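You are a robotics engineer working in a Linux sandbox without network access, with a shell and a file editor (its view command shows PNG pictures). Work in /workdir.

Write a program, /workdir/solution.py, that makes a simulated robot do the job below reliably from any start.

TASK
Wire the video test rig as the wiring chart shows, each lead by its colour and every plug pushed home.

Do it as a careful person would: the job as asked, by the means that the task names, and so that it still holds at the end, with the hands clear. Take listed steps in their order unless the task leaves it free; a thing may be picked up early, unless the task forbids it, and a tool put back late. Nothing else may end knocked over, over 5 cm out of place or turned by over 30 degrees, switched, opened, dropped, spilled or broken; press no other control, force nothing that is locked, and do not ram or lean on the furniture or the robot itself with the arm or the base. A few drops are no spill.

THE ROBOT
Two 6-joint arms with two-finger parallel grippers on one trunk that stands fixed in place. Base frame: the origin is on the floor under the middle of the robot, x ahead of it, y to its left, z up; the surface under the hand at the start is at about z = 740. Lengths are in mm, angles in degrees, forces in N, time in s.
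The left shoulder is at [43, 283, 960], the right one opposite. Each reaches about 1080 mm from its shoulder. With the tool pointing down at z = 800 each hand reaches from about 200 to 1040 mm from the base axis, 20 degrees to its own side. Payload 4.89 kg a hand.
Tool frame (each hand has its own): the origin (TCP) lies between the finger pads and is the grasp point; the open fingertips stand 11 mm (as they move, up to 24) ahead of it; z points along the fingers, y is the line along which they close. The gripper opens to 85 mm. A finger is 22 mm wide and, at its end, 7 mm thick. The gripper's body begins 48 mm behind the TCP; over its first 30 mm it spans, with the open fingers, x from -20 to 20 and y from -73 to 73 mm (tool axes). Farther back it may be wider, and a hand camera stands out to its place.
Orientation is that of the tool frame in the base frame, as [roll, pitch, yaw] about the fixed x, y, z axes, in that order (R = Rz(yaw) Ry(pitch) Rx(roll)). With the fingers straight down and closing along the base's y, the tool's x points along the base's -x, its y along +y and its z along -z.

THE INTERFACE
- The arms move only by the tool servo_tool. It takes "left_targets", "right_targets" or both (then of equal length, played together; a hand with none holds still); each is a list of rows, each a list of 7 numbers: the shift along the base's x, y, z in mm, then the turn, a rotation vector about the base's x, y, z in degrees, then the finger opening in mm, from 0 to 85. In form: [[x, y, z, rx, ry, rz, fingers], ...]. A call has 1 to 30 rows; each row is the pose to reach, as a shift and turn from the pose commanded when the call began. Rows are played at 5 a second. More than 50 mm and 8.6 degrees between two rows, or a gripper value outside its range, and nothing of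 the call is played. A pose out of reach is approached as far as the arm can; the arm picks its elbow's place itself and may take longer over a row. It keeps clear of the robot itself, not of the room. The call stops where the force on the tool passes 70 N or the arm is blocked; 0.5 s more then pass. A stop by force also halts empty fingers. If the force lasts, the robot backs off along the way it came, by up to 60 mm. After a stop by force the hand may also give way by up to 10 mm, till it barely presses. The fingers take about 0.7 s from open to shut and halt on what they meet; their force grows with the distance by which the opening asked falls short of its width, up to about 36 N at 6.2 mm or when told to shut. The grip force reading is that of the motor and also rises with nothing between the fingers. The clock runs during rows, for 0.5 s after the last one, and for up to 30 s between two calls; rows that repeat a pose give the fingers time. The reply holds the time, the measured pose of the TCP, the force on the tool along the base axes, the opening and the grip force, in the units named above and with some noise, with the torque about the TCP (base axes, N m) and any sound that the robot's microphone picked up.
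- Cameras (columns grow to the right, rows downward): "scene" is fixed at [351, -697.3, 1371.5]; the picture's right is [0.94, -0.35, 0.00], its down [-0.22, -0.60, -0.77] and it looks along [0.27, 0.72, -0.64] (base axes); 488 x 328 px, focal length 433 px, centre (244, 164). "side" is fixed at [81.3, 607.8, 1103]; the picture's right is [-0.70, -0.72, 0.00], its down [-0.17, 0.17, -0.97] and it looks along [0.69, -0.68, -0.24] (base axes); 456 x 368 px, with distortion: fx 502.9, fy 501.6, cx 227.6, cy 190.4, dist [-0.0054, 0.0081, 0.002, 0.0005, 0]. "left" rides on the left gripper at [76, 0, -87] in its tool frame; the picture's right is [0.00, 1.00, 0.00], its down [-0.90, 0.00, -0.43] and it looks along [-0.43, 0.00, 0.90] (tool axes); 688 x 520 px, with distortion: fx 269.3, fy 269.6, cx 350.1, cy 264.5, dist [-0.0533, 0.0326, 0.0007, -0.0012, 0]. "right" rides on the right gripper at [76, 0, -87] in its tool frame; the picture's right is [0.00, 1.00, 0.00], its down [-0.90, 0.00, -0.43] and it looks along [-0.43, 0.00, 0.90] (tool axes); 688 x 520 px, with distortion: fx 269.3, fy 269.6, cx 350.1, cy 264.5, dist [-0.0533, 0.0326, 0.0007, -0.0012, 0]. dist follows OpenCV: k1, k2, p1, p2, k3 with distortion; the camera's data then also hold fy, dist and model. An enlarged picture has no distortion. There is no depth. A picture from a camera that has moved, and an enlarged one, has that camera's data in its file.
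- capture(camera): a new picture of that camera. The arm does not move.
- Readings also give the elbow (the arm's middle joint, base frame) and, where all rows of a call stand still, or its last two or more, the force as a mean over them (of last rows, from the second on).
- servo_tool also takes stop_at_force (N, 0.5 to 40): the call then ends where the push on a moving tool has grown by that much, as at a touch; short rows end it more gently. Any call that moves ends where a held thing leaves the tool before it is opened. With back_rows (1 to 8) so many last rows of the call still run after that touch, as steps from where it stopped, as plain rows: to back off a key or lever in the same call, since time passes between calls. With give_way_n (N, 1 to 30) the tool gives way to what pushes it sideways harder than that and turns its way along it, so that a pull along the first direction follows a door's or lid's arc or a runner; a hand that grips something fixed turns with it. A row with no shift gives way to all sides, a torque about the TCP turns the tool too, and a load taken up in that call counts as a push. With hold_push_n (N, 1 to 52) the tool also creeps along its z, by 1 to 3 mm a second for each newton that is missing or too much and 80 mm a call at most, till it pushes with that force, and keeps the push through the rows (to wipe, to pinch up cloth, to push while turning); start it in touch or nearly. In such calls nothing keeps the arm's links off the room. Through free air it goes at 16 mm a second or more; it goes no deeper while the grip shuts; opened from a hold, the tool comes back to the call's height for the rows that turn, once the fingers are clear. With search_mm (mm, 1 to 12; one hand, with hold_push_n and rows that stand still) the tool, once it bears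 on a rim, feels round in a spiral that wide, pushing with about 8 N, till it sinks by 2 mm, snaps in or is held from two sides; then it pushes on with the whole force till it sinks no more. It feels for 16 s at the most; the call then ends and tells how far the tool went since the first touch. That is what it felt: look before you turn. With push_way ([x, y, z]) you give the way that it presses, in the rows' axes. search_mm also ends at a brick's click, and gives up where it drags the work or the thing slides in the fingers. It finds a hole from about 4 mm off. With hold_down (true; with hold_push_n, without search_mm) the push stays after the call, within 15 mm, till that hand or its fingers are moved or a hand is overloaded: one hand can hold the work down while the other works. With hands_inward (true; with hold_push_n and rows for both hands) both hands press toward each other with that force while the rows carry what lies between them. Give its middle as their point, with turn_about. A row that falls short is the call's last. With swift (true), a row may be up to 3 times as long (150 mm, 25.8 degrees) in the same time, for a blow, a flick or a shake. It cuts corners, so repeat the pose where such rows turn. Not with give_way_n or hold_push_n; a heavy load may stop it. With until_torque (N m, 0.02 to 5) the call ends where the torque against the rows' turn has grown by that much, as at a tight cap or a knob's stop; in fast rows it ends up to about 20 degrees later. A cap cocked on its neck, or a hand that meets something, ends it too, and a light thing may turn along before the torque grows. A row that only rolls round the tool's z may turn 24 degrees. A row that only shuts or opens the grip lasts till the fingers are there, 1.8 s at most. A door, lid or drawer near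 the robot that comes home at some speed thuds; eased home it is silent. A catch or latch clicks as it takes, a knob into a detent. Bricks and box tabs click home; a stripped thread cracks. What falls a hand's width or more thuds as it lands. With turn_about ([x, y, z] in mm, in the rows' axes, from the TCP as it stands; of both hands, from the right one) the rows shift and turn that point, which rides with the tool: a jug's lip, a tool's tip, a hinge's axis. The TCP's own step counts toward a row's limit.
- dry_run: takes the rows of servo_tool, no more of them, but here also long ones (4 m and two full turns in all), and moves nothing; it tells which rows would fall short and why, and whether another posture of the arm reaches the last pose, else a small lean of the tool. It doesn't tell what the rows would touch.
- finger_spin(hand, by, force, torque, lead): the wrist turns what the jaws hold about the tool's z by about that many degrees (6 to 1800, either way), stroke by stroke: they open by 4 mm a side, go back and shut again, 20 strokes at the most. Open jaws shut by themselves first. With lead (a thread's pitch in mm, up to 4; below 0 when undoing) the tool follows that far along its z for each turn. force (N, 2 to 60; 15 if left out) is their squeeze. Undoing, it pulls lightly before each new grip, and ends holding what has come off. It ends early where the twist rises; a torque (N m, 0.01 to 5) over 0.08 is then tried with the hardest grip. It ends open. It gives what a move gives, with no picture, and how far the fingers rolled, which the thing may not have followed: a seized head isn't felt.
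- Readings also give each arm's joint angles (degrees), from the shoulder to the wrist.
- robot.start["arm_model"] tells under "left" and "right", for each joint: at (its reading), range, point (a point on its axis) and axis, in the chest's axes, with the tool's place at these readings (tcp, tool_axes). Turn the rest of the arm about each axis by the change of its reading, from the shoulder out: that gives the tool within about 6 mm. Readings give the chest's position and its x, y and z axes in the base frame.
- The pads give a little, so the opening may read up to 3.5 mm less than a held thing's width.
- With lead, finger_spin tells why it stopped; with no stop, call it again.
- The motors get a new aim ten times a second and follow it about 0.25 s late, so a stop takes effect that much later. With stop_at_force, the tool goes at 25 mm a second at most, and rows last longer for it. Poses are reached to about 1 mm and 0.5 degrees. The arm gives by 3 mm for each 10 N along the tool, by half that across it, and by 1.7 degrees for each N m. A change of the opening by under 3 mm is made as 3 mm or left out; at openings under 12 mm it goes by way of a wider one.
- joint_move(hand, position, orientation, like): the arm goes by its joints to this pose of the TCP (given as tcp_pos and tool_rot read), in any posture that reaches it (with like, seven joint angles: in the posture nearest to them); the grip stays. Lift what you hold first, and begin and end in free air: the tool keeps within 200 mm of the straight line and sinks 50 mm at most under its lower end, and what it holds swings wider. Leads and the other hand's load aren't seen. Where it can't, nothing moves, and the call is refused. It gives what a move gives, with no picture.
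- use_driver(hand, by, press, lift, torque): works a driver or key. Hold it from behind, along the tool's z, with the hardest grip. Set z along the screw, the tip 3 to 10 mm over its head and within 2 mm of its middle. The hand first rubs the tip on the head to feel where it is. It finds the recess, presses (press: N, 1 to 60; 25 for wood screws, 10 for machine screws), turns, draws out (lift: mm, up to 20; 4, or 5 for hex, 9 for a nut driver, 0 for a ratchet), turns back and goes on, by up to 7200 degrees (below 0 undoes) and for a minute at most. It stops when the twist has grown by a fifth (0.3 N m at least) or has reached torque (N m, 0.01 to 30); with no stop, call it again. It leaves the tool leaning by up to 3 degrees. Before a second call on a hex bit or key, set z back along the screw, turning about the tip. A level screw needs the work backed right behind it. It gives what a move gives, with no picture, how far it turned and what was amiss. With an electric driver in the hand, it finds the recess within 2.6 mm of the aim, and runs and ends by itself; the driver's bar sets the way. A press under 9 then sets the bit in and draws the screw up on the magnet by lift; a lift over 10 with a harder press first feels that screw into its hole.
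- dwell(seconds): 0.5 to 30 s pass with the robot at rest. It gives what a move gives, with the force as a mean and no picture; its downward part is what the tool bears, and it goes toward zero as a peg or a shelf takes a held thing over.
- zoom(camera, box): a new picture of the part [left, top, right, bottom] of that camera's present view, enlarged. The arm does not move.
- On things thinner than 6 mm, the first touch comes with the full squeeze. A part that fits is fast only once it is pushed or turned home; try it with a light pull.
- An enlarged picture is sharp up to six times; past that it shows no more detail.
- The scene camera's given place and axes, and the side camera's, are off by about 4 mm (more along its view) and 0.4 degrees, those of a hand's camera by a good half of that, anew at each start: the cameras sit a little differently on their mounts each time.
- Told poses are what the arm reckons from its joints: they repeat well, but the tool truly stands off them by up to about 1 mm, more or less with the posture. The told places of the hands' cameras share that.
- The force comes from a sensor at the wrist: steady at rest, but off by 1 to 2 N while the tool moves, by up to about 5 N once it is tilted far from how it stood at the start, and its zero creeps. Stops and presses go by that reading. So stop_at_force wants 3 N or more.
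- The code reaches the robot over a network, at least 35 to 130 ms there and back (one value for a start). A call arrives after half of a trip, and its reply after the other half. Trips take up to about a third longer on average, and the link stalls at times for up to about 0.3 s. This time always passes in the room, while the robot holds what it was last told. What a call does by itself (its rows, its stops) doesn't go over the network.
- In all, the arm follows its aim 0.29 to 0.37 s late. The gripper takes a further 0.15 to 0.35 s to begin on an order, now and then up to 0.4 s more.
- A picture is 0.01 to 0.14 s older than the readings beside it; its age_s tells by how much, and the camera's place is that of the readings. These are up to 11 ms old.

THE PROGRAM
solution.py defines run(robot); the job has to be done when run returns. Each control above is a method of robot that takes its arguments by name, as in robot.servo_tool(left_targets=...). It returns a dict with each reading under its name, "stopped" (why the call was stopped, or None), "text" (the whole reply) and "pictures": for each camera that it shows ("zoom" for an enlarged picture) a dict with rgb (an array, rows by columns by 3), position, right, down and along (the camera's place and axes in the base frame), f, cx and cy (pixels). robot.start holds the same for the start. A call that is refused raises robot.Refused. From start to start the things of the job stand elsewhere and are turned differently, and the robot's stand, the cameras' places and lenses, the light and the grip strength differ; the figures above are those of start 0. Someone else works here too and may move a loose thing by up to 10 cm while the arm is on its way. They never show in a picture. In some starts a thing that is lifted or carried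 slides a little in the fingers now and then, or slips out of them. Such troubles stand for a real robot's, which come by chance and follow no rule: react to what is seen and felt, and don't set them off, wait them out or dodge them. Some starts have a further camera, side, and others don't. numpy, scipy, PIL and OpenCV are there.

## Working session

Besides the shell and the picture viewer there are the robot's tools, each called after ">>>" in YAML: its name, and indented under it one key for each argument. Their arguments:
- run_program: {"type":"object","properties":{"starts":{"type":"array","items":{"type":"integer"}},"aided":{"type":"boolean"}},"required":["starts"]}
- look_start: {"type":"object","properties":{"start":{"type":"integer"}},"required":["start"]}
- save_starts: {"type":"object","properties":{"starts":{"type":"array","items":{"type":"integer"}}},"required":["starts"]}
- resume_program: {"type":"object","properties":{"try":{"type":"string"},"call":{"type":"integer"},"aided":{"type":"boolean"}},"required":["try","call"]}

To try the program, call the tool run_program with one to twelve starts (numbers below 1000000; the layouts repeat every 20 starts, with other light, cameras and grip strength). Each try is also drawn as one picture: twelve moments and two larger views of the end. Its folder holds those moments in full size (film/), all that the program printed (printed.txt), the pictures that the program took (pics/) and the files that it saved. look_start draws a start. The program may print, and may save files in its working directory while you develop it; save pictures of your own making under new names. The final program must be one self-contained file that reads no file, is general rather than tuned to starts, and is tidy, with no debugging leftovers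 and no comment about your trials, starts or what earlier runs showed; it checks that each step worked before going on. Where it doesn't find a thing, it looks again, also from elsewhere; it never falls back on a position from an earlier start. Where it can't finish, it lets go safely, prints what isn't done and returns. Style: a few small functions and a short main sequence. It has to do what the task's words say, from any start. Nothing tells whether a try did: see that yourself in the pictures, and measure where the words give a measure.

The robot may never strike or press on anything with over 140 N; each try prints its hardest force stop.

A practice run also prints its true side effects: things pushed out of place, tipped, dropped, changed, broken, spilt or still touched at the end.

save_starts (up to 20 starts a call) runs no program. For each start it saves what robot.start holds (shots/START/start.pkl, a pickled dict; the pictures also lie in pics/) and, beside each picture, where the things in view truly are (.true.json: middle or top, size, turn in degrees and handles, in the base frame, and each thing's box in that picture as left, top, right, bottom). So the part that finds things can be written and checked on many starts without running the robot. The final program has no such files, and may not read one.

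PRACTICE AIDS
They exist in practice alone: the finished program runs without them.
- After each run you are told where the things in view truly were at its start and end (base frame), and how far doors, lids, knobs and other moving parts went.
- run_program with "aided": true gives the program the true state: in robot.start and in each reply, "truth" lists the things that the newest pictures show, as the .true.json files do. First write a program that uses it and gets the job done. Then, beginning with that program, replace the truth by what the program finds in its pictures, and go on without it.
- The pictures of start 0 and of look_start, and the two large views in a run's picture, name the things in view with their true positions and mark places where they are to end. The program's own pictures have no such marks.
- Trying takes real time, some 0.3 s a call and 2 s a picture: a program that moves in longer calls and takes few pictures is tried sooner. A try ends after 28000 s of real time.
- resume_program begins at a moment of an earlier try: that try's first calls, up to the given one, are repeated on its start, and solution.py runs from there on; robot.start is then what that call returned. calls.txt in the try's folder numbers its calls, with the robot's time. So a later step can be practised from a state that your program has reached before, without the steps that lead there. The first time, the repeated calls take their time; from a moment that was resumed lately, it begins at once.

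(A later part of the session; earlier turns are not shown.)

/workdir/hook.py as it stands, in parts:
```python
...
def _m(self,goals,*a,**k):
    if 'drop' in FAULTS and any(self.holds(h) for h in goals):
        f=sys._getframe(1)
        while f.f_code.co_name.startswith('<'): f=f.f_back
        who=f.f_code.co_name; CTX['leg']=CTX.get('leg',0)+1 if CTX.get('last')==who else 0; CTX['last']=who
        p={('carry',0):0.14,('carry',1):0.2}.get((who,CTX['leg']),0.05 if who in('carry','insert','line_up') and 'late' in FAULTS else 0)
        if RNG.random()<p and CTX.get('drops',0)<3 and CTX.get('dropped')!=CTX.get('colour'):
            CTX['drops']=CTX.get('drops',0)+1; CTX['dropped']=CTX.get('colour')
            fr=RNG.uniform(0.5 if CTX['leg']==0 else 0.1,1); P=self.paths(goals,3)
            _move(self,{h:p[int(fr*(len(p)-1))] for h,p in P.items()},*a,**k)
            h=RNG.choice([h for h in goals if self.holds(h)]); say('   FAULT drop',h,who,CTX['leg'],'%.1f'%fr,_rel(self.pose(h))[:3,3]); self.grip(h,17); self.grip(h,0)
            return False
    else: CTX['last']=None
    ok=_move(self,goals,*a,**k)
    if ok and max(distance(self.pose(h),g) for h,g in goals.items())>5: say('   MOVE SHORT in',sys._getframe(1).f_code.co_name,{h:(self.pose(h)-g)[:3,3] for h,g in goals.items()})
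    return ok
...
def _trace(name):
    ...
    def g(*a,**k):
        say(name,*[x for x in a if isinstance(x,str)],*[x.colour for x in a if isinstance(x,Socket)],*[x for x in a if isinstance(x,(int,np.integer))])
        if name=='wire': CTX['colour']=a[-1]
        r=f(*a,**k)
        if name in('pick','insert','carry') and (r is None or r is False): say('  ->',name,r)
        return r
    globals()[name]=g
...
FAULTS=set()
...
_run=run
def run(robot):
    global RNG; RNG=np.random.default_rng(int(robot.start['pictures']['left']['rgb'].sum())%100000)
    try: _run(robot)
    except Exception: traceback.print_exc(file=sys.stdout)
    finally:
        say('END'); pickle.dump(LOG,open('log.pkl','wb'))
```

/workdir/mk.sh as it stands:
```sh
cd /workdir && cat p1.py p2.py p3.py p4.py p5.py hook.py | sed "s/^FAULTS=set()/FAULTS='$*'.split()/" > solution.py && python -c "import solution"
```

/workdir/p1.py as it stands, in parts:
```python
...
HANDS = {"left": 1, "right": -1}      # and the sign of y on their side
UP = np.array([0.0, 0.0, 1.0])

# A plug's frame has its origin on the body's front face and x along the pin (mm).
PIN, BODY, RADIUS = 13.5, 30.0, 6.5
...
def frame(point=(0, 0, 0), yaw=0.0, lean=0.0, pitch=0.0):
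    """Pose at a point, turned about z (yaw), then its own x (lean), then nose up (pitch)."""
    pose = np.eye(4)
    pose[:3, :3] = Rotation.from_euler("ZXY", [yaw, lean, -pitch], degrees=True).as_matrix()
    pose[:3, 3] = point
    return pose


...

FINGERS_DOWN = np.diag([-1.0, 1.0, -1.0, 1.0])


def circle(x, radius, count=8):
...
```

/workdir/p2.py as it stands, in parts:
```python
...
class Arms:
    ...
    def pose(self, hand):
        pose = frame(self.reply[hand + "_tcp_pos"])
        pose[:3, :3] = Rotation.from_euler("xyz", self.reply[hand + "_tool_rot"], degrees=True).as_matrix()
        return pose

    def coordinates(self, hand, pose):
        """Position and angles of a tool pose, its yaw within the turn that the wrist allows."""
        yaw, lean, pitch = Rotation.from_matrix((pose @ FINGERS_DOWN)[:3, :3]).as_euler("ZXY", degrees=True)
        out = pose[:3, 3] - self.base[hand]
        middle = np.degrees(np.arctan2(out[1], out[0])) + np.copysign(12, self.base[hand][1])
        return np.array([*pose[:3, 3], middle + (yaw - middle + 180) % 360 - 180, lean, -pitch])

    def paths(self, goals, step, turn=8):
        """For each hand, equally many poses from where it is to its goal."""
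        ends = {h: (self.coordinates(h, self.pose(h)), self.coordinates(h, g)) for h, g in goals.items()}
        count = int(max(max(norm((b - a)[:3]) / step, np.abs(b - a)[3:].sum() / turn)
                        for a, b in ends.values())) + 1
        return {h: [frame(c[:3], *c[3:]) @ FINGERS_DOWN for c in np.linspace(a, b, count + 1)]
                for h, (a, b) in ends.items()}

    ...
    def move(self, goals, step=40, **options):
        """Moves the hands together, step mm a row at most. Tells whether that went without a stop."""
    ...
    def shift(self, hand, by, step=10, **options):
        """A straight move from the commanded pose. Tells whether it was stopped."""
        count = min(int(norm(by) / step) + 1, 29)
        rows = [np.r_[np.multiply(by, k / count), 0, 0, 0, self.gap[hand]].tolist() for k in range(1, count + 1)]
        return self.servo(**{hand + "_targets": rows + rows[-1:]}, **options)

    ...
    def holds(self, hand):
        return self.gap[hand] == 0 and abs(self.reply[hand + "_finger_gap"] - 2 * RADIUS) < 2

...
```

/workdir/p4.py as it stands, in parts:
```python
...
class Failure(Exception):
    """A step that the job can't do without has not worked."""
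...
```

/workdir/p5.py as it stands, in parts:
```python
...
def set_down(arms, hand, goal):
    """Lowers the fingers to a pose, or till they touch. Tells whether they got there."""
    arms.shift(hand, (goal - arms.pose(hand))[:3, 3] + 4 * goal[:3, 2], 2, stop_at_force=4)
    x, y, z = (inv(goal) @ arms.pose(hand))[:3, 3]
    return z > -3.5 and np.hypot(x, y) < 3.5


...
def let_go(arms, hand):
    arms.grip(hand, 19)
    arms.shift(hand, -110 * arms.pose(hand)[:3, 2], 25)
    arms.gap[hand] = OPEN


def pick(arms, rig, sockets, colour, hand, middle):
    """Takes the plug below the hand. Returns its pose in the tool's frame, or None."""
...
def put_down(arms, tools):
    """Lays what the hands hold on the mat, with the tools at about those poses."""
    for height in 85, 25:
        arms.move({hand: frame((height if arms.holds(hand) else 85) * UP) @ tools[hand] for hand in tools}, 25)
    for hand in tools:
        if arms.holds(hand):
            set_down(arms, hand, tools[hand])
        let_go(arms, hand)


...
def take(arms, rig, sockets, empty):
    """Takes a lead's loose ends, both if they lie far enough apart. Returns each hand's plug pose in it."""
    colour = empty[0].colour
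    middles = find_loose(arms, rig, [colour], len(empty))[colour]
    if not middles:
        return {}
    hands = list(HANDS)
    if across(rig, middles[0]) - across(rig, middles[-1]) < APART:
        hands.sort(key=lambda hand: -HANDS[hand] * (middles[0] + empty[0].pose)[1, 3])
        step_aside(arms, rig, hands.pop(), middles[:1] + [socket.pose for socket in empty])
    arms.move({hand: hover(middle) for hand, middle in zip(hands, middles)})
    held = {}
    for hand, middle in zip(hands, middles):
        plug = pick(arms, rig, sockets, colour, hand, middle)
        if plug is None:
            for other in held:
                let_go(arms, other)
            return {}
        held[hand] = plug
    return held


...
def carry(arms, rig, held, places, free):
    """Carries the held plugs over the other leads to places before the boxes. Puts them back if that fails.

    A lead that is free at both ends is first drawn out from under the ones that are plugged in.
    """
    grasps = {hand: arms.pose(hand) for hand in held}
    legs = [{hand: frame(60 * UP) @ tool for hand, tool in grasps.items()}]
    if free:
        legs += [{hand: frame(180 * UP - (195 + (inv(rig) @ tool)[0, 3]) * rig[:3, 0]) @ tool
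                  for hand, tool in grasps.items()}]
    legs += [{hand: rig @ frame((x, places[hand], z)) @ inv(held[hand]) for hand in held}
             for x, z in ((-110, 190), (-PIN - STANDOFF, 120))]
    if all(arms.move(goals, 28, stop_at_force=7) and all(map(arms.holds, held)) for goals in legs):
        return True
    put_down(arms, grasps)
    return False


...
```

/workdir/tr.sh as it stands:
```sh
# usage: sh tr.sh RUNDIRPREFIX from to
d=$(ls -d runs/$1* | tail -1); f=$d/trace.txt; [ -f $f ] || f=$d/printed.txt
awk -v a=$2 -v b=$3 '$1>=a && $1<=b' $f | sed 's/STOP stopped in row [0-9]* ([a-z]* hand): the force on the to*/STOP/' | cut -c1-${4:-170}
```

```bash
cd /workdir; python - <<'E'
def sub(f,a,b):
    s=open(f).read(); assert s.count(a)==1,(f,a,s.count(a)); open(f,'w').write(s.replace(a,b))
sub('p2.py','''    def coordinates(self, hand, pose):
        """Position and angles of a tool pose, its yaw within the turn that the wrist allows."""
        yaw, lean, pitch = Rotation.from_matrix((pose @ FINGERS_DOWN)[:3, :3]).as_euler("ZXY", degrees=True)
        out = pose[:3, 3] - self.base[hand]
        middle = np.degrees(np.arctan2(out[1], out[0])) + np.copysign(12, self.base[hand][1])
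        return np.array([*pose[:3, 3], middle + (yaw - middle + 180) % 360 - 180, lean, -pitch])
''','''    def ends(self, hand, goal):
        """Position and angles of the tool now and at a goal, the yaws such that the wrist can turn between them."""
        shoulder, *_, wrist = HANDS[hand] * np.array(self.reply[hand + "_joint angles"])
        now, then = (complex(*(pose[:3, 3] - self.base[hand])[:2]) for pose in (self.pose(hand), goal))
        swing = np.angle(then / now, deg=True)
        return coordinates(self.pose(hand), wrist - shoulder), coordinates(goal, swing - shoulder)
''')
sub('p2.py','ends = {h: (self.coordinates(h, self.pose(h)), self.coordinates(h, g)) for h, g in goals.items()}','ends = {hand: self.ends(hand, goal) for hand, goal in goals.items()}')
sub('p1.py','''FINGERS_DOWN = np.diag([-1.0, 1.0, -1.0, 1.0])

''','''def coordinates(tool, middle):
    """Position, yaw, lean and pitch of a tool pose, the yaw within half a turn of a middle."""
    yaw, lean, pitch = Rotation.from_matrix((tool @ FINGERS_DOWN)[:3, :3]).as_euler("ZXY", degrees=True)
    return np.array([*tool[:3, 3], middle + (yaw - middle + 180) % 360 - 180, lean, -pitch])

''')
sub('p1.py','''UP = np.array([0.0, 0.0, 1.0])
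''','''UP = np.array([0.0, 0.0, 1.0])
FINGERS_DOWN = np.diag([-1.0, 1.0, -1.0, 1.0])
''')
sub('p5.py','''Tells whether they got there."""
    arms.shift(hand, (goal - arms.pose(hand))[:3, 3] + 4 * goal[:3, 2], 2, stop_at_force=4)
    x, y, z = (inv(goal) @ arms.pose(hand))[:3, 3]
    return z > -3.5 and np.hypot(x, y) < 3.5
''','''Tells whether they got within a cord's thickness of it."""
    arms.shift(hand, (goal - arms.pose(hand))[:3, 3] + 4 * goal[:3, 2], 2, stop_at_force=4)
    x, y, z = (inv(goal) @ arms.pose(hand))[:3, 3]
    return z > -7.5 and np.hypot(x, y) < 4
''')
sub('hook.py',"        r=f(*a,**k)\n        if name in","        r=f(*a,**k)\n        if name=='wire' and 'one' in FAULTS: raise Failure('one')\n        if name in")
E
sh mk.sh one
```

```text
(no output)
```

>>> resume_program:
  try: "018_start53"
  call: 53
  aided: true

```text
start 53: the program crashed; ended at 109 s after 0 calls; force stops 0; side effects: none; picture: runs/019_start53/film.png
truly, at the start (base frame, mm): video lead middle [690.0, 94.0, 753.0]; jack plug middle [697.0, 326.0, 756.0], turned -70.0 degrees; jack plug middle [682.0, -138.0, 756.0], turned -16.0 degrees; audio lead middle [654.0, -51.0, 753.0]; jack plug middle [662.0, 181.0, 756.0], turned -71.0 degrees; jack plug middle [647.0, -283.0, 756.0], turned -49.0 degrees; video lead middle [627.0, 84.0, 753.0]; jack plug middle [635.0, 316.0, 756.0], turned -71.0 degrees; jack plug middle [620.0, -148.0, 756.0], turned -49.0 degrees; video lead middle [593.0, -35.0, 753.0]; jack plug middle [600.0, 197.0, 756.0], turned -69.0 degrees; jack plug middle [585.0, -267.0, 756.0], turned -27.0 degrees; audio lead middle [566.0, 104.0, 753.0]; jack plug middle [574.0, 336.0, 756.0], turned -41.0 degrees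; jack plug middle [558.0, -128.0, 756.0], turned -20.0 degrees; video lead middle [530.0, -45.0, 753.0]
truly, at the end (base frame, mm): video lead middle [669.0, 95.0, 753.0]; jack plug middle [673.0, 326.0, 756.0], turned -133.0 degrees; jack plug middle [658.0, -136.0, 756.0], turned -52.0 degrees; audio lead middle [648.0, -51.0, 753.0]; jack plug middle [662.0, 181.0, 756.0], turned 152.0 degrees; jack plug middle [647.0, -283.0, 756.0], turned 98.0 degrees; video lead middle [627.0, 84.0, 753.0]; jack plug middle [635.0, 316.0, 756.0], turned 118.0 degrees; jack plug middle [620.0, -148.0, 756.0], turned 58.0 degrees; video lead middle [593.0, -35.0, 753.0]; jack plug middle [600.0, 197.0, 756.0], turned -23.0 degrees; jack plug middle [585.0, -267.0, 756.0], turned -10.0 degrees; audio lead middle [566.0, 104.0, 753.0]; jack plug middle [574.0, 336.0, 756.0], turned 23.0 degrees; jack plug middle [558.0, -128.0, 756.0], turned 1.0 degrees; video lead middle [530.0, -45.0, 753.0]
Traceback (most recent call last):
  File "solution.py", line 977, in run
    global RNG; RNG=np.random.default_rng(int(robot.start['pictures']['left']['rgb'].sum())%100000)
                                              ~~~~~~~~~~~~~~~~~~~~~~~^^^^^^^^
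KeyError: 'left'
```

>>> resume_program:
  try: "018_start55"
  call: 51
  aided: true

```text
start 55: the program crashed; ended at 108 s after 0 calls; force stops 0; side effects: none; picture: runs/020_start55/film.png
truly, at the start (base frame, mm): video lead middle [689.0, 3.0, 753.0]; jack plug middle [695.0, 235.0, 756.0], turned -149.0 degrees; jack plug middle [683.0, -229.0, 756.0], turned 5.0 degrees; audio lead middle [654.0, -142.0, 753.0]; jack plug middle [660.0, 90.0, 756.0], turned -143.0 degrees; jack plug middle [649.0, -374.0, 756.0], turned 11.0 degrees; video lead middle [627.0, -7.0, 753.0]; jack plug middle [633.0, 224.0, 756.0], turned -142.0 degrees; jack plug middle [621.0, -239.0, 756.0], turned 9.0 degrees; video lead middle [593.0, -127.0, 753.0]; jack plug middle [599.0, 105.0, 756.0], turned -140.0 degrees; jack plug middle [587.0, -359.0, 756.0], turned 9.0 degrees; audio lead middle [565.0, 12.0, 753.0]; jack plug middle [571.0, 244.0, 756.0], turned -135.0 degrees; jack plug middle [560.0, -220.0, 756.0], turned 8.0 degrees; video lead middle [531.0, -137.0, 753.0]
truly, at the end (base frame, mm): video lead middle [619.0, -13.0, 754.0]; jack plug middle [586.0, 204.0, 756.0], turned -19.0 degrees; jack plug middle [658.0, -229.0, 756.0], turned -13.0 degrees; audio lead middle [648.0, -142.0, 753.0]; jack plug middle [661.0, 90.0, 756.0], turned 151.0 degrees; jack plug middle [649.0, -373.0, 756.0], turned -148.0 degrees; video lead middle [627.0, -7.0, 753.0]; jack plug middle [633.0, 225.0, 756.0], turned -133.0 degrees; jack plug middle [621.0, -239.0, 756.0], turned -40.0 degrees; video lead middle [593.0, -127.0, 753.0]; jack plug middle [599.0, 105.0, 756.0], turned 89.0 degrees; jack plug middle [587.0, -359.0,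 756.0], turned 23.0 degrees; audio lead middle [566.0, 12.0, 753.0]; jack plug middle [571.0, 244.0, 756.0], turned -72.0 degrees; jack plug middle [559.0, -220.0, 756.0], turned -47.0 degrees; video lead middle [531.0, -137.0, 753.0]
Traceback (most recent call last):
  File "solution.py", line 977, in run
    global RNG; RNG=np.random.default_rng(int(robot.start['pictures']['left']['rgb'].sum())%100000)
                                              ~~~~~~~~~~~~~~~~~~~~~~~^^^^^^^^
KeyError: 'left'
```

>>> resume_program:
  try: "018_start59"
  call: 51
  aided: true

```text
start 59: the program crashed; ended at 104 s after 0 calls; force stops 0; side effects: none; picture: runs/021_start59/film.png
truly, at the start (base frame, mm): video lead middle [692.0, 98.0, 753.0]; jack plug middle [692.0, 330.0, 756.0], turned -59.0 degrees; jack plug middle [692.0, -134.0, 756.0], turned -20.0 degrees; audio lead middle [661.0, -48.0, 753.0]; jack plug middle [661.0, 184.0, 756.0], turned -62.0 degrees; jack plug middle [661.0, -280.0, 756.0], turned -53.0 degrees; video lead middle [630.0, 86.0, 753.0]; jack plug middle [630.0, 318.0, 756.0], turned -62.0 degrees; jack plug middle [630.0, -146.0, 756.0], turned -53.0 degrees; video lead middle [599.0, -34.0, 753.0]; jack plug middle [599.0, 198.0, 756.0], turned -63.0 degrees; jack plug middle [599.0, -266.0, 756.0], turned -32.0 degrees; audio lead middle [568.0, 104.0, 753.0]; jack plug middle [568.0, 336.0, 756.0], turned -40.0 degrees; jack plug middle [568.0, -128.0, 756.0], turned -24.0 degrees; video lead middle [537.0, -46.0, 753.0]
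truly, at the end (base frame, mm): video lead middle [647.0, 101.0, 753.0]; jack plug middle [665.0, 329.0, 756.0], turned -129.0 degrees; jack plug middle [638.0, -128.0, 757.0], turned -180.0 degrees; audio lead middle [653.0, -48.0, 753.0]; jack plug middle [661.0, 184.0, 756.0], turned 154.0 degrees; jack plug middle [661.0, -279.0, 756.0], turned 45.0 degrees; video lead middle [629.0, 86.0, 753.0]; jack plug middle [630.0, 318.0, 756.0], turned 11.0 degrees; jack plug middle [625.0, -146.0, 757.0], turned 179.0 degrees; video lead middle [599.0, -34.0, 753.0]; jack plug middle [599.0, 198.0, 756.0], turned -21.0 degrees; jack plug middle [599.0, -266.0, 756.0], turned -7.0 degrees; audio lead middle [568.0, 104.0, 753.0]; jack plug middle [568.0, 336.0, 756.0], turned -121.0 degrees; jack plug middle [568.0, -128.0, 756.0], turned -9.0 degrees; video lead middle [537.0, -46.0, 753.0]
Traceback (most recent call last):
  File "solution.py", line 977, in run
    global RNG; RNG=np.random.default_rng(int(robot.start['pictures']['left']['rgb'].sum())%100000)
                                              ~~~~~~~~~~~~~~~~~~~~~~~^^^^^^^^
KeyError: 'left'
```

```bash
cd /workdir; python - <<'E'
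s=open('hook.py').read()
s=s.replace("def run(robot):\n","""def run(robot):
    if 'left' not in robot.start.get('pictures',{}):
        robot.start['pictures']={h:robot.capture(camera=h)['pictures'][h] for h in HANDS}
        robot.start.setdefault('arm_model',{h:{'point':[[60,420*s,0]]} for h,s in HANDS.items()})
""")
open('hook.py','w').write(s)
E
sh mk.sh one
```

```text
(no output)
```

>>> resume_program:
  try: "018_start53"
  call: 53

```text
start 53: the program ran to its end; ended at 247 s after 72 calls; force stops 0; side effects: none; picture: runs/022_start53/film.png
truly, at the start (base frame, mm): video lead middle [690.0, 94.0, 753.0]; jack plug middle [697.0, 326.0, 756.0], turned -70.0 degrees; jack plug middle [682.0, -138.0, 756.0], turned -16.0 degrees; audio lead middle [654.0, -51.0, 753.0]; jack plug middle [662.0, 181.0, 756.0], turned -71.0 degrees; jack plug middle [647.0, -283.0, 756.0], turned -49.0 degrees; video lead middle [627.0, 84.0, 753.0]; jack plug middle [635.0, 316.0, 756.0], turned -71.0 degrees; jack plug middle [620.0, -148.0, 756.0], turned -49.0 degrees; video lead middle [593.0, -35.0, 753.0]; jack plug middle [600.0, 197.0, 756.0], turned -69.0 degrees; jack plug middle [585.0, -267.0, 756.0], turned -27.0 degrees; audio lead middle [566.0, 104.0, 753.0]; jack plug middle [574.0, 336.0, 756.0], turned -41.0 degrees; jack plug middle [558.0, -128.0, 756.0], turned -20.0 degrees; video lead middle [530.0, -45.0, 753.0]
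truly, at the end (base frame, mm): video lead middle [595.0, 8.0, 772.0]; jack plug middle [717.0, 87.0, 792.0], turned 164.0 degrees; jack plug middle [712.0, -77.0, 792.0], turned 111.0 degrees; audio lead middle [648.0, -51.0, 753.0]; jack plug middle [662.0, 181.0, 756.0], turned -1.0 degrees; jack plug middle [647.0, -283.0, 756.0], turned 11.0 degrees; video lead middle [627.0, 84.0, 753.0]; jack plug middle [635.0, 316.0, 756.0], turned -14.0 degrees; jack plug middle [620.0, -148.0, 756.0], turned -168.0 degrees; video lead middle [593.0, -35.0, 753.0]; jack plug middle [600.0, 197.0, 756.0], turned 146.0 degrees; jack plug middle [585.0, -267.0, 756.0], turned 2.0 degrees; audio lead middle [566.0, 104.0, 753.0]; jack plug middle [574.0, 336.0, 756.0], turned 82.0 degrees; jack plug middle [558.0, -128.0, 756.0], turned 14.0 degrees; video lead middle [530.0, -45.0, 753.0]
Not done: the wiring, since one.
```

>>> resume_program:
  try: "018_start55"
  call: 51

```text
start 55: the program ran to its end; ended at 250 s after 74 calls; force stops 0; side effects: none; picture: runs/023_start55/film.png
truly, at the start (base frame, mm): video lead middle [689.0, 3.0, 753.0]; jack plug middle [695.0, 235.0, 756.0], turned -149.0 degrees; jack plug middle [683.0, -229.0, 756.0], turned 5.0 degrees; audio lead middle [654.0, -142.0, 753.0]; jack plug middle [660.0, 90.0, 756.0], turned -143.0 degrees; jack plug middle [649.0, -374.0, 756.0], turned 11.0 degrees; video lead middle [627.0, -7.0, 753.0]; jack plug middle [633.0, 224.0, 756.0], turned -142.0 degrees; jack plug middle [621.0, -239.0, 756.0], turned 9.0 degrees; video lead middle [593.0, -127.0, 753.0]; jack plug middle [599.0, 105.0, 756.0], turned -140.0 degrees; jack plug middle [587.0, -359.0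, 756.0], turned 9.0 degrees; audio lead middle [565.0, 12.0, 753.0]; jack plug middle [571.0, 244.0, 756.0], turned -135.0 degrees; jack plug middle [560.0, -220.0, 756.0], turned 8.0 degrees; video lead middle [531.0, -137.0, 753.0]
truly, at the end (base frame, mm): video lead middle [595.0, -84.0, 772.0]; jack plug middle [716.0, -4.0, 792.0], turned -109.0 degrees; jack plug middle [712.0, -168.0, 792.0], turned 19.0 degrees; audio lead middle [649.0, -142.0, 753.0]; jack plug middle [661.0, 89.0, 756.0], turned -23.0 degrees; jack plug middle [649.0, -373.0, 756.0], turned -136.0 degrees; video lead middle [627.0, -7.0, 753.0]; jack plug middle [633.0, 225.0, 756.0], turned -19.0 degrees; jack plug middle [621.0, -239.0, 756.0], turned -159.0 degrees; video lead middle [593.0, -127.0, 753.0]; jack plug middle [599.0, 105.0, 756.0], turned -20.0 degrees; jack plug middle [587.0, -359.0, 756.0], turned -155.0 degrees; audio lead middle [565.0, 12.0, 753.0]; jack plug middle [572.0, 244.0, 756.0], turned -142.0 degrees; jack plug middle [559.0, -220.0, 756.0], turned -43.0 degrees; video lead middle [531.0, -137.0, 753.0]
Not done: the wiring, since one.
```

>>> resume_program:
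  try: "018_start59"
  call: 51

```text
start 59: the program ran to its end; ended at 592 s after 236 calls; force stops 0; side effects: none; picture: runs/024_start59/film.png
truly, at the start (base frame, mm): video lead middle [692.0, 98.0, 753.0]; jack plug middle [692.0, 330.0, 756.0], turned -59.0 degrees; jack plug middle [692.0, -134.0, 756.0], turned -20.0 degrees; audio lead middle [661.0, -48.0, 753.0]; jack plug middle [661.0, 184.0, 756.0], turned -62.0 degrees; jack plug middle [661.0, -280.0, 756.0], turned -53.0 degrees; video lead middle [630.0, 86.0, 753.0]; jack plug middle [630.0, 318.0, 756.0], turned -62.0 degrees; jack plug middle [630.0, -146.0, 756.0], turned -53.0 degrees; video lead middle [599.0, -34.0, 753.0]; jack plug middle [599.0, 198.0, 756.0], turned -63.0 degrees; jack plug middle [599.0, -266.0, 756.0], turned -32.0 degrees; audio lead middle [568.0, 104.0, 753.0]; jack plug middle [568.0, 336.0, 756.0], turned -40.0 degrees; jack plug middle [568.0, -128.0, 756.0], turned -24.0 degrees; video lead middle [537.0, -46.0, 753.0]
truly, at the end (base frame, mm): video lead middle [645.0, 101.0, 753.0]; jack plug middle [662.0, 332.0, 756.0], turned -72.0 degrees; jack plug middle [637.0, -131.0, 756.0], turned -6.0 degrees; audio lead middle [654.0, -48.0, 753.0]; jack plug middle [663.0, 184.0, 756.0], turned -63.0 degrees; jack plug middle [660.0, -280.0, 756.0], turned -37.0 degrees; video lead middle [629.0, 86.0, 753.0]; jack plug middle [631.0, 318.0, 756.0], turned -94.0 degrees; jack plug middle [624.0, -146.0, 756.0], turned -76.0 degrees; video lead middle [599.0, -34.0, 753.0]; jack plug middle [599.0, 198.0, 756.0], turned -76.0 degrees; jack plug middle [599.0, -266.0, 756.0], turned -23.0 degrees; audio lead middle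 [568.0, 104.0, 753.0]; jack plug middle [568.0, 336.0, 756.0], turned -22.0 degrees; jack plug middle [568.0, -128.0, 756.0], turned -31.0 degrees; video lead middle [537.0, -46.0, 753.0]
Not done: the wiring, since one.
```

```bash
cd /workdir; for d in $(ls -d runs/* | tail -3); do echo $d; sed -n '/wire/,$p' $d/trace.txt | grep -v "again\|take\|ring" | cut -c1-150 | head -30; done
```

```text
runs/022_start53
  141 wire blue
  149 pick blue left
  150    #22,24 plug blue c0.46 a[91.3 -0.  -1.7] at [-63.8 304.2   5.3]
  150    plan [-22.2   2. ] [-4. 14.] clear 4.0 cords 8.1 | [-22.    4.4] [-3. 14.] clear 5.1 cords 6.2 |
  160    set_down l [-65.4 282.   27. ] F[0.1 0.6 0.4] g22.0 STOP
  162    set_down l [-67.5 282.4  26.8] F[0.5 0.8 0.3] g22.0 STOP
  164 pick blue right
  166    #31,33 plug blue c0.49 a[-89.5  -0.   -1. ] at [ -65.1 -182.8    6.7]
  166    plan [-22.  -1.] [ 2. 14.] clear 3.7 cords -2.2 | [-22.1  -1.4] [ 3. 14.] clear 5.3 cords -2.3 |
  175    set_down r [ -66.8 -160.2   30.7] F[-0.3 -0.9  1.9] g22.0 STOP
  177 carry True
  202 insert right blue
  205    #44 held blue c0.46 d[ 1.9 -0.1  0.1] a[-0.3  0.   0.6]
  212    enter r tip [ 9.4  0.2 -0.3] F[ 0.  -0.8  0.1] g13.0 STOP
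  217    press_home r tip [17.6  0.2 -1.6] F[ 0.5 -0.6 -0.4] g13.0 STOP heard: snap
  222 insert left blue
  226    #56 held blue c0.44 d[ 0.5 -0.  -0.4] a[-0.1  0.   1.1]
  234    enter l tip [10.9 -0.2 -1.1] F[ 0.7 -0.7 -0.2] g13.0 STOP
  237    press_home l tip [16.2 -0.5 -1.2] F[-2.4 -2.1 -0.5] g13.0 STOP heard: snap
  247 END
runs/023_start55
  142 wire blue
  150 pick blue left
  151    #22,24 plug blue c0.41 a[87.3 -0.  -0.3] at [-146.9  275.3    4.8]
  151    plan [-16.9   0. ] [ 0. 14.] clear 79.1 cords -2.0 | [-21.9   0. ] [ 0. 14.] clear 79.3 cords -3.0 |
  161    set_down l [-147.6  256.6   29.9] F[1.2 0.3 3.4] g22.0 STOP
  163    set_down l [-148.1  254.9   29.9] F[1.  1.1 3.1] g22.0 STOP
  165 pick blue right
  167    #31,33 plug blue c0.46 a[-97.5   0.   -1.3] at [ -67.7 -186.6    5.2]
  167    plan [3.3 0. ] [  0. -15.] clear 3.5 cords 0.0 | [-20.7  -8.9] [ 0. 14.] clear 4.6 cords -3.6 |
  176    set_down r [ -67.8 -190.7   29.5] F[-0.1  0.   1.9] g21.6 STOP
  180    set_down r [ -73.9 -164.5   29.7] F[0.  0.  1.8] g21.6 STOP
  182 carry True
  205 insert right blue
  208    #46 held blue c0.49 d[ 0.9 -0.  -0.1] a[-0.2  0.   0.7]
  216    enter r tip [ 9.4  0.4 -0.1] F[-1.2  0.1  0.8] g12.8 STOP
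  220    press_home r tip [14.9  0.2 -0.4] F[-0.3  0.1  0.3] g12.8 STOP heard: snap
  225 insert left blue
  228    #58 held blue c0.41 d[-0.   0.1 -0.1] a[-0.   0.   0.3]
  236    enter l tip [ 9.  -0.1 -0.6] F[-1.4 -1.   0. ] g12.8 STOP
  240    press_home l tip [14.8 -0.5 -0.9] F[-4.2 -1.9  0.2] g12.8 STOP heard: snap
  250 END
runs/024_start59
  137 wire blue
  145 pick blue left
  147    #22,24 plug blue c0.52 a[90.  -0.  -1.1] at [-65.2 305.5   5.4]
  147    plan [-22.   1.] [-2. 14.] clear 3.3 cords 6.7 | [-22.1   1.4] [-3. 14.] clear 4.8 cords 6.3 |
  157    set_down l [-66.  283.3  26.4] F[-0.2  0.5  1. ] g21.5 STOP
  159 pick blue right
  160    #29,31 plug blue c0.47 a[-89.6  -0.    0.8] at [ -91.6 -179.9    7.2]
  160    plan [-21.9  -0. ] [ 0. 14.] clear 26.5 cords -3.7 | [-21.9  -0. ] [ 0. 14.] clear 26.5 cords -3.7 |
  170    set_down r [ -92.2 -156.2   33.1] F[0.  1.8 2.2] g21.8 STOP
  172    close_on r [ -92.1 -155.2   36.3] F[-1.4  1.7  9.2] g0.0 
  176   -> pick None
  204 pick blue left
  206    #50,52 plug blue c0.52 a[89.9 -0.  -0.9] at [-65.5 306.    5.4]
  206    plan [-22.   1.] [-2. 14.] clear 3.8 cords 6.1 | [-22.1   1.4] [-3. 14.] clear 5.3 cords 5.6 |
  216    set_down l [-66.7 284.   26.2] F[-0.1  0.8  1.4] g21.5 STOP
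  218 pick blue right
  220    #57,59 plug blue c0.45 a[-89.1  -0.    1. ] at [ -92.4 -181.     6.7]
  220    plan [-21.9   0. ] [ 0. 14.] clear 27.3 cords -3.7 | [-21.9   0. ] [ 0. 14.] clear 27.3 cords -3.7 |
  229    set_down r [ -92.7 -157.2   33.6] F[0.2 1.1 1.5] g21.8 STOP
  232   -> pick None
  261 pick blue left
  263    #77,79 plug blue c0.52 a[89.4 -0.  -0.9] at [-65.8 306.3   5. ]
  263    plan [-22.   1.] [-2. 14.] clear 4.5 cords 5.7 | [-22.1   1.4] [-3. 14.] clear 6.2 cords 5.4 |
  273    set_down l [-66.4 284.2  26.5] F[0.1 0.8 0.6] g21.5 STOP
  275 pick blue right
  276    #84,86 plug blue c0.48 a[-89.4  -0.    2.1] at [ -92.4 -181.6    7.7]
  276    plan [-21.9   0. ] [ 0. 14.] clear 27.3 cords -3.7 | [-21.9   0. ] [ 0. 14.] clear 27.3 cords -3.7 |
  286    set_down r [ -92.4 -157.7   33.6] F[0.  1.3 2. ] g21.8 STOP
  289   -> pick None
  320 pick blue left
```

```bash
cd /workdir; python - <<'E'
def sub(f,a,b):
    s=open(f).read(); assert s.count(a)==1,(f,a,s.count(a)); open(f,'w').write(s.replace(a,b))
sub('p5.py','''    held = {}
    for hand, middle in zip(hands, middles):
        plug = pick(arms, rig, sockets, colour, hand, middle)
        if plug is None:
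            for other in held:
                let_go(arms, other)
            return {}
        held[hand] = plug
    return held
''','''    picked = {hand: pick(arms, rig, sockets, colour, hand, middle) for hand, middle in zip(hands, middles)}
    held = {hand: plug for hand, plug in picked.items() if plug is not None}
    if 0 < len(held) < len(picked):      # lifting the one end draws the other away from what hems it in
        put_down(arms, {hand: arms.pose(hand) for hand in held})
        return {}
    return held
''')
sub('p5.py','''    for height in 85, 25:
        arms.move({hand: frame((height if arms.holds(hand) else 85) * UP) @ tools[hand] for hand in tools}, 25)
''','''    for height in 130, 25:
        arms.move({hand: frame((height if arms.holds(hand) else 130) * UP) @ tools[hand] for hand in tools}, 25)
''')
E
sh mk.sh one; sh tr.sh 018_start52 165 180; python - <<'E'
import glob,re
nom=dict(blue=-41,orange=-72,purple=-102,red=-134,white=-164,yellow=-196,green=-226)
for d in sorted(glob.glob('/workdir/runs/01[5678]*')):
    seen={}
    for l in open(d+'/trace.txt'):
        m=re.search(r'^ *(\d+) take',l)
        if ' wire ' in l: n=0
        if m: n+=1
        m=re.search(r'plug (\w+) c\S+ a\[.* at \[ *(\S+) +(\S+)',l)
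        if m and n==1 and abs(float(m[2])-nom[m[1]])>9: print(d[-11:],m[1],m[2],m[3])
E
```

```text
  169    set_down r [-192.9 -305.4   26. ] F[-0.7  0.1  1.2] g21.6 STOP
  170 carry True
  173    carry l [-196.4  138.4   62.4] F[ 0.2 -0.6 -0.3] g12.7 r [-193.7 -305.2   61.7] F[-0.9  0.4  0.7] g12.7 STOP
  173    FAULT drop left carry 0 0.9 [-196.4  138.4   62.4]
  176 put_down
017_start40 purple -123.1 -188.7
```

>>> resume_program:
  try: "018_start59"
  call: 51

```text
start 59: the program ran to its end; ended at 389 s after 139 calls; force stops 0; side effects: none; picture: runs/025_start59/film.png
truly, at the start (base frame, mm): video lead middle [692.0, 98.0, 753.0]; jack plug middle [692.0, 330.0, 756.0], turned -59.0 degrees; jack plug middle [692.0, -134.0, 756.0], turned -20.0 degrees; audio lead middle [661.0, -48.0, 753.0]; jack plug middle [661.0, 184.0, 756.0], turned -62.0 degrees; jack plug middle [661.0, -280.0, 756.0], turned -53.0 degrees; video lead middle [630.0, 86.0, 753.0]; jack plug middle [630.0, 318.0, 756.0], turned -62.0 degrees; jack plug middle [630.0, -146.0, 756.0], turned -53.0 degrees; video lead middle [599.0, -34.0, 753.0]; jack plug middle [599.0, 198.0, 756.0], turned -63.0 degrees; jack plug middle [599.0, -266.0, 756.0], turned -32.0 degrees; audio lead middle [568.0, 104.0, 753.0]; jack plug middle [568.0, 336.0, 756.0], turned -40.0 degrees; jack plug middle [568.0, -128.0, 756.0], turned -24.0 degrees; video lead middle [537.0, -46.0, 753.0]
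truly, at the end (base frame, mm): video lead middle [600.0, 9.0, 773.0]; jack plug middle [720.0, 92.0, 792.0], turned 149.0 degrees; jack plug middle [720.0, -72.0, 792.0], turned 17.0 degrees; audio lead middle [653.0, -48.0, 753.0]; jack plug middle [662.0, 183.0, 756.0], turned -9.0 degrees; jack plug middle [660.0, -280.0, 756.0], turned -159.0 degrees; video lead middle [630.0, 85.0, 753.0]; jack plug middle [630.0, 317.0, 756.0], turned -11.0 degrees; jack plug middle [624.0, -147.0, 756.0], turned 175.0 degrees; video lead middle [599.0, -34.0, 753.0]; jack plug middle [599.0, 198.0, 756.0], turned 144.0 degrees; jack plug middle [599.0, -266.0, 756.0], turned 2.0 degrees; audio lead middle [568.0, 104.0, 753.0]; jack plug middle [568.0, 336.0, 756.0], turned 1.0 degrees; jack plug middle [568.0, -128.0, 756.0], turned 180.0 degrees; video lead middle [537.0, -46.0, 753.0]
Not done: the wiring, since one.
```

```bash
cd /workdir; for d in $(ls -d runs/* | tail -1); do echo $d; sed -n '/wire/,$p' $d/trace.txt | grep -v "again\|take\|ring" | cut -c1-150 | head -40; done
```

```text
runs/025_start59
  138 wire blue
  145 pick blue left
  147    #22,24 plug blue c0.50 a[89.8 -0.  -1.8] at [-65.2 305.2   5. ]
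  147    plan [-22.   1.] [-2. 14.] clear 3.5 cords 6.7 | [-22.1   1.4] [-3. 14.] clear 5.1 cords 6.3 |
  157    set_down l [-65.4 283.1  26.3] F[0.3 1.  1.2] g21.5 STOP
  159 pick blue right
  161    #29,31 plug blue c0.47 a[-90.   -0.    0.8] at [ -91.9 -179.8    5.7]
  161    plan [-21.9  -0. ] [ 0. 14.] clear 26.8 cords -3.7 | [-21.9  -0. ] [ 0. 14.] clear 26.8 cords -3.7 |
  170    set_down r [ -91.9 -156.3   33.3] F[0.1 1.2 2. ] g21.8 STOP
  172    close_on r [ -91.4 -155.6   36.5] F[-0.5  1.6  8.8] g0.0 
  176   -> pick None
  176 put_down
  184    set_down l [-65.8 284.3  26.7] F[0.1 0.7 1.3] g12.9 STOP
  214 pick blue left
  216    #53,55 plug blue c0.54 a[90.6  0.  -1. ] at [-65.2 308.    6.1]
  216    plan [-17.    0.9] [-2. -0.] clear 3.2 cords 11.8 | [-22.1   1.4] [-3. 14.] clear 4.3 cords 6.3 |
  225    set_down l [-65.2 290.6  24.5] F[-0.1  0.6  0.6] g21.5 STOP
  228    set_down l [-66.7 286.5  26.5] F[0.  1.7 1.2] g21.5 STOP
  230 pick blue right
  232    #62,64 plug blue c0.47 a[-92.4  -0.    0.6] at [ -91.9 -176.2    7.2]
  232    plan [-21.9  -0. ] [ 0. 14.] clear 23.6 cords -3.7 | [-21.9  -0. ] [ 0. 14.] clear 23.6 cords -3.7 |
  241    set_down r [ -90.5 -153.5   31.9] F[-0.3  1.7  2.4] g21.8 STOP
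  248   -> pick None
  248 put_down
  256    set_down l [-66.5 286.9  26.7] F[0.  1.2 1.6] g12.9 STOP
  284 pick blue left
  286    #86,88 plug blue c0.54 a[93.2  0.  -0.6] at [-66.4 310.7   6.4]
  286    plan [-12.    0.9] [-2.  0.] clear 2.9 cords 11.8 | [-21.9   4.4] [-3. 14.] clear 5.8 cords 4.8 |
  296    set_down l [-66.6 299.5  24.6] F[-0.2  0.4  0.4] g21.5 STOP
  299    set_down l [-69.9 288.6  26.4] F[0.1 1.1 1. ] g21.5 STOP
  301 pick blue right
  303    #95,97 plug blue c0.56 a[-93.1  -0.   -2.1] at [ -91.8 -172.4    5.8]
  303    plan [-21.9   0. ] [ 0. 14.] clear 22.6 cords -3.7 | [-21.9   0. ] [ 0. 14.] clear 22.6 cords -3.7 |
  312    set_down r [ -90.  -150.    28.9] F[-0.1  1.6  2.4] g21.8 STOP
  314 carry True
  340 insert right blue
  343    #108 held blue c0.36 d[ 3.2  0.2 -1.5] a[ 0.5 -0.  -0. ]
  352    enter r tip [11.2 -0.1 -1.2] F[ 0.1 -0.1 -2.8] g12.9 STOP
  355    press_home r tip [17.1  0.  -1.2] F[-1.5  0.6 -0.6] g12.9 STOP heard: snap
  361 insert left blue
```

```bash
cd /workdir; python - <<'E'
def sub(f,a,b):
    s=open(f).read(); assert s.count(a)==1,(f,a,s.count(a)); open(f,'w').write(s.replace(a,b))
sub('p5.py','''        put_down(arms, {hand: arms.pose(hand) for hand in held})
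''','''        grasps = {hand: arms.pose(hand) for hand in held}
        arms.move({hand: frame(210 * UP) @ tool for hand, tool in grasps.items()}, stop_at_force=7)
        put_down(arms, grasps)
''')
sub('p5.py','''    for height in 130, 25:
        arms.move({hand: frame((height if arms.holds(hand) else 130) * UP) @ tools[hand] for hand in tools}, 25)
''','''    for height in 85, 25:
        arms.move({hand: frame((height if arms.holds(hand) else 85) * UP) @ tools[hand] for hand in tools}, 25)
''')
sub('hook.py',"{('carry',0):0.14,('carry',1):0.2}","{('carry',0):0.3,('carry',1):0.25}")
sub('hook.py',"CTX.get('drops',0)<3","CTX.get('drops',0)<4")
E
sh mk.sh drop
```

```text
(no output)
```

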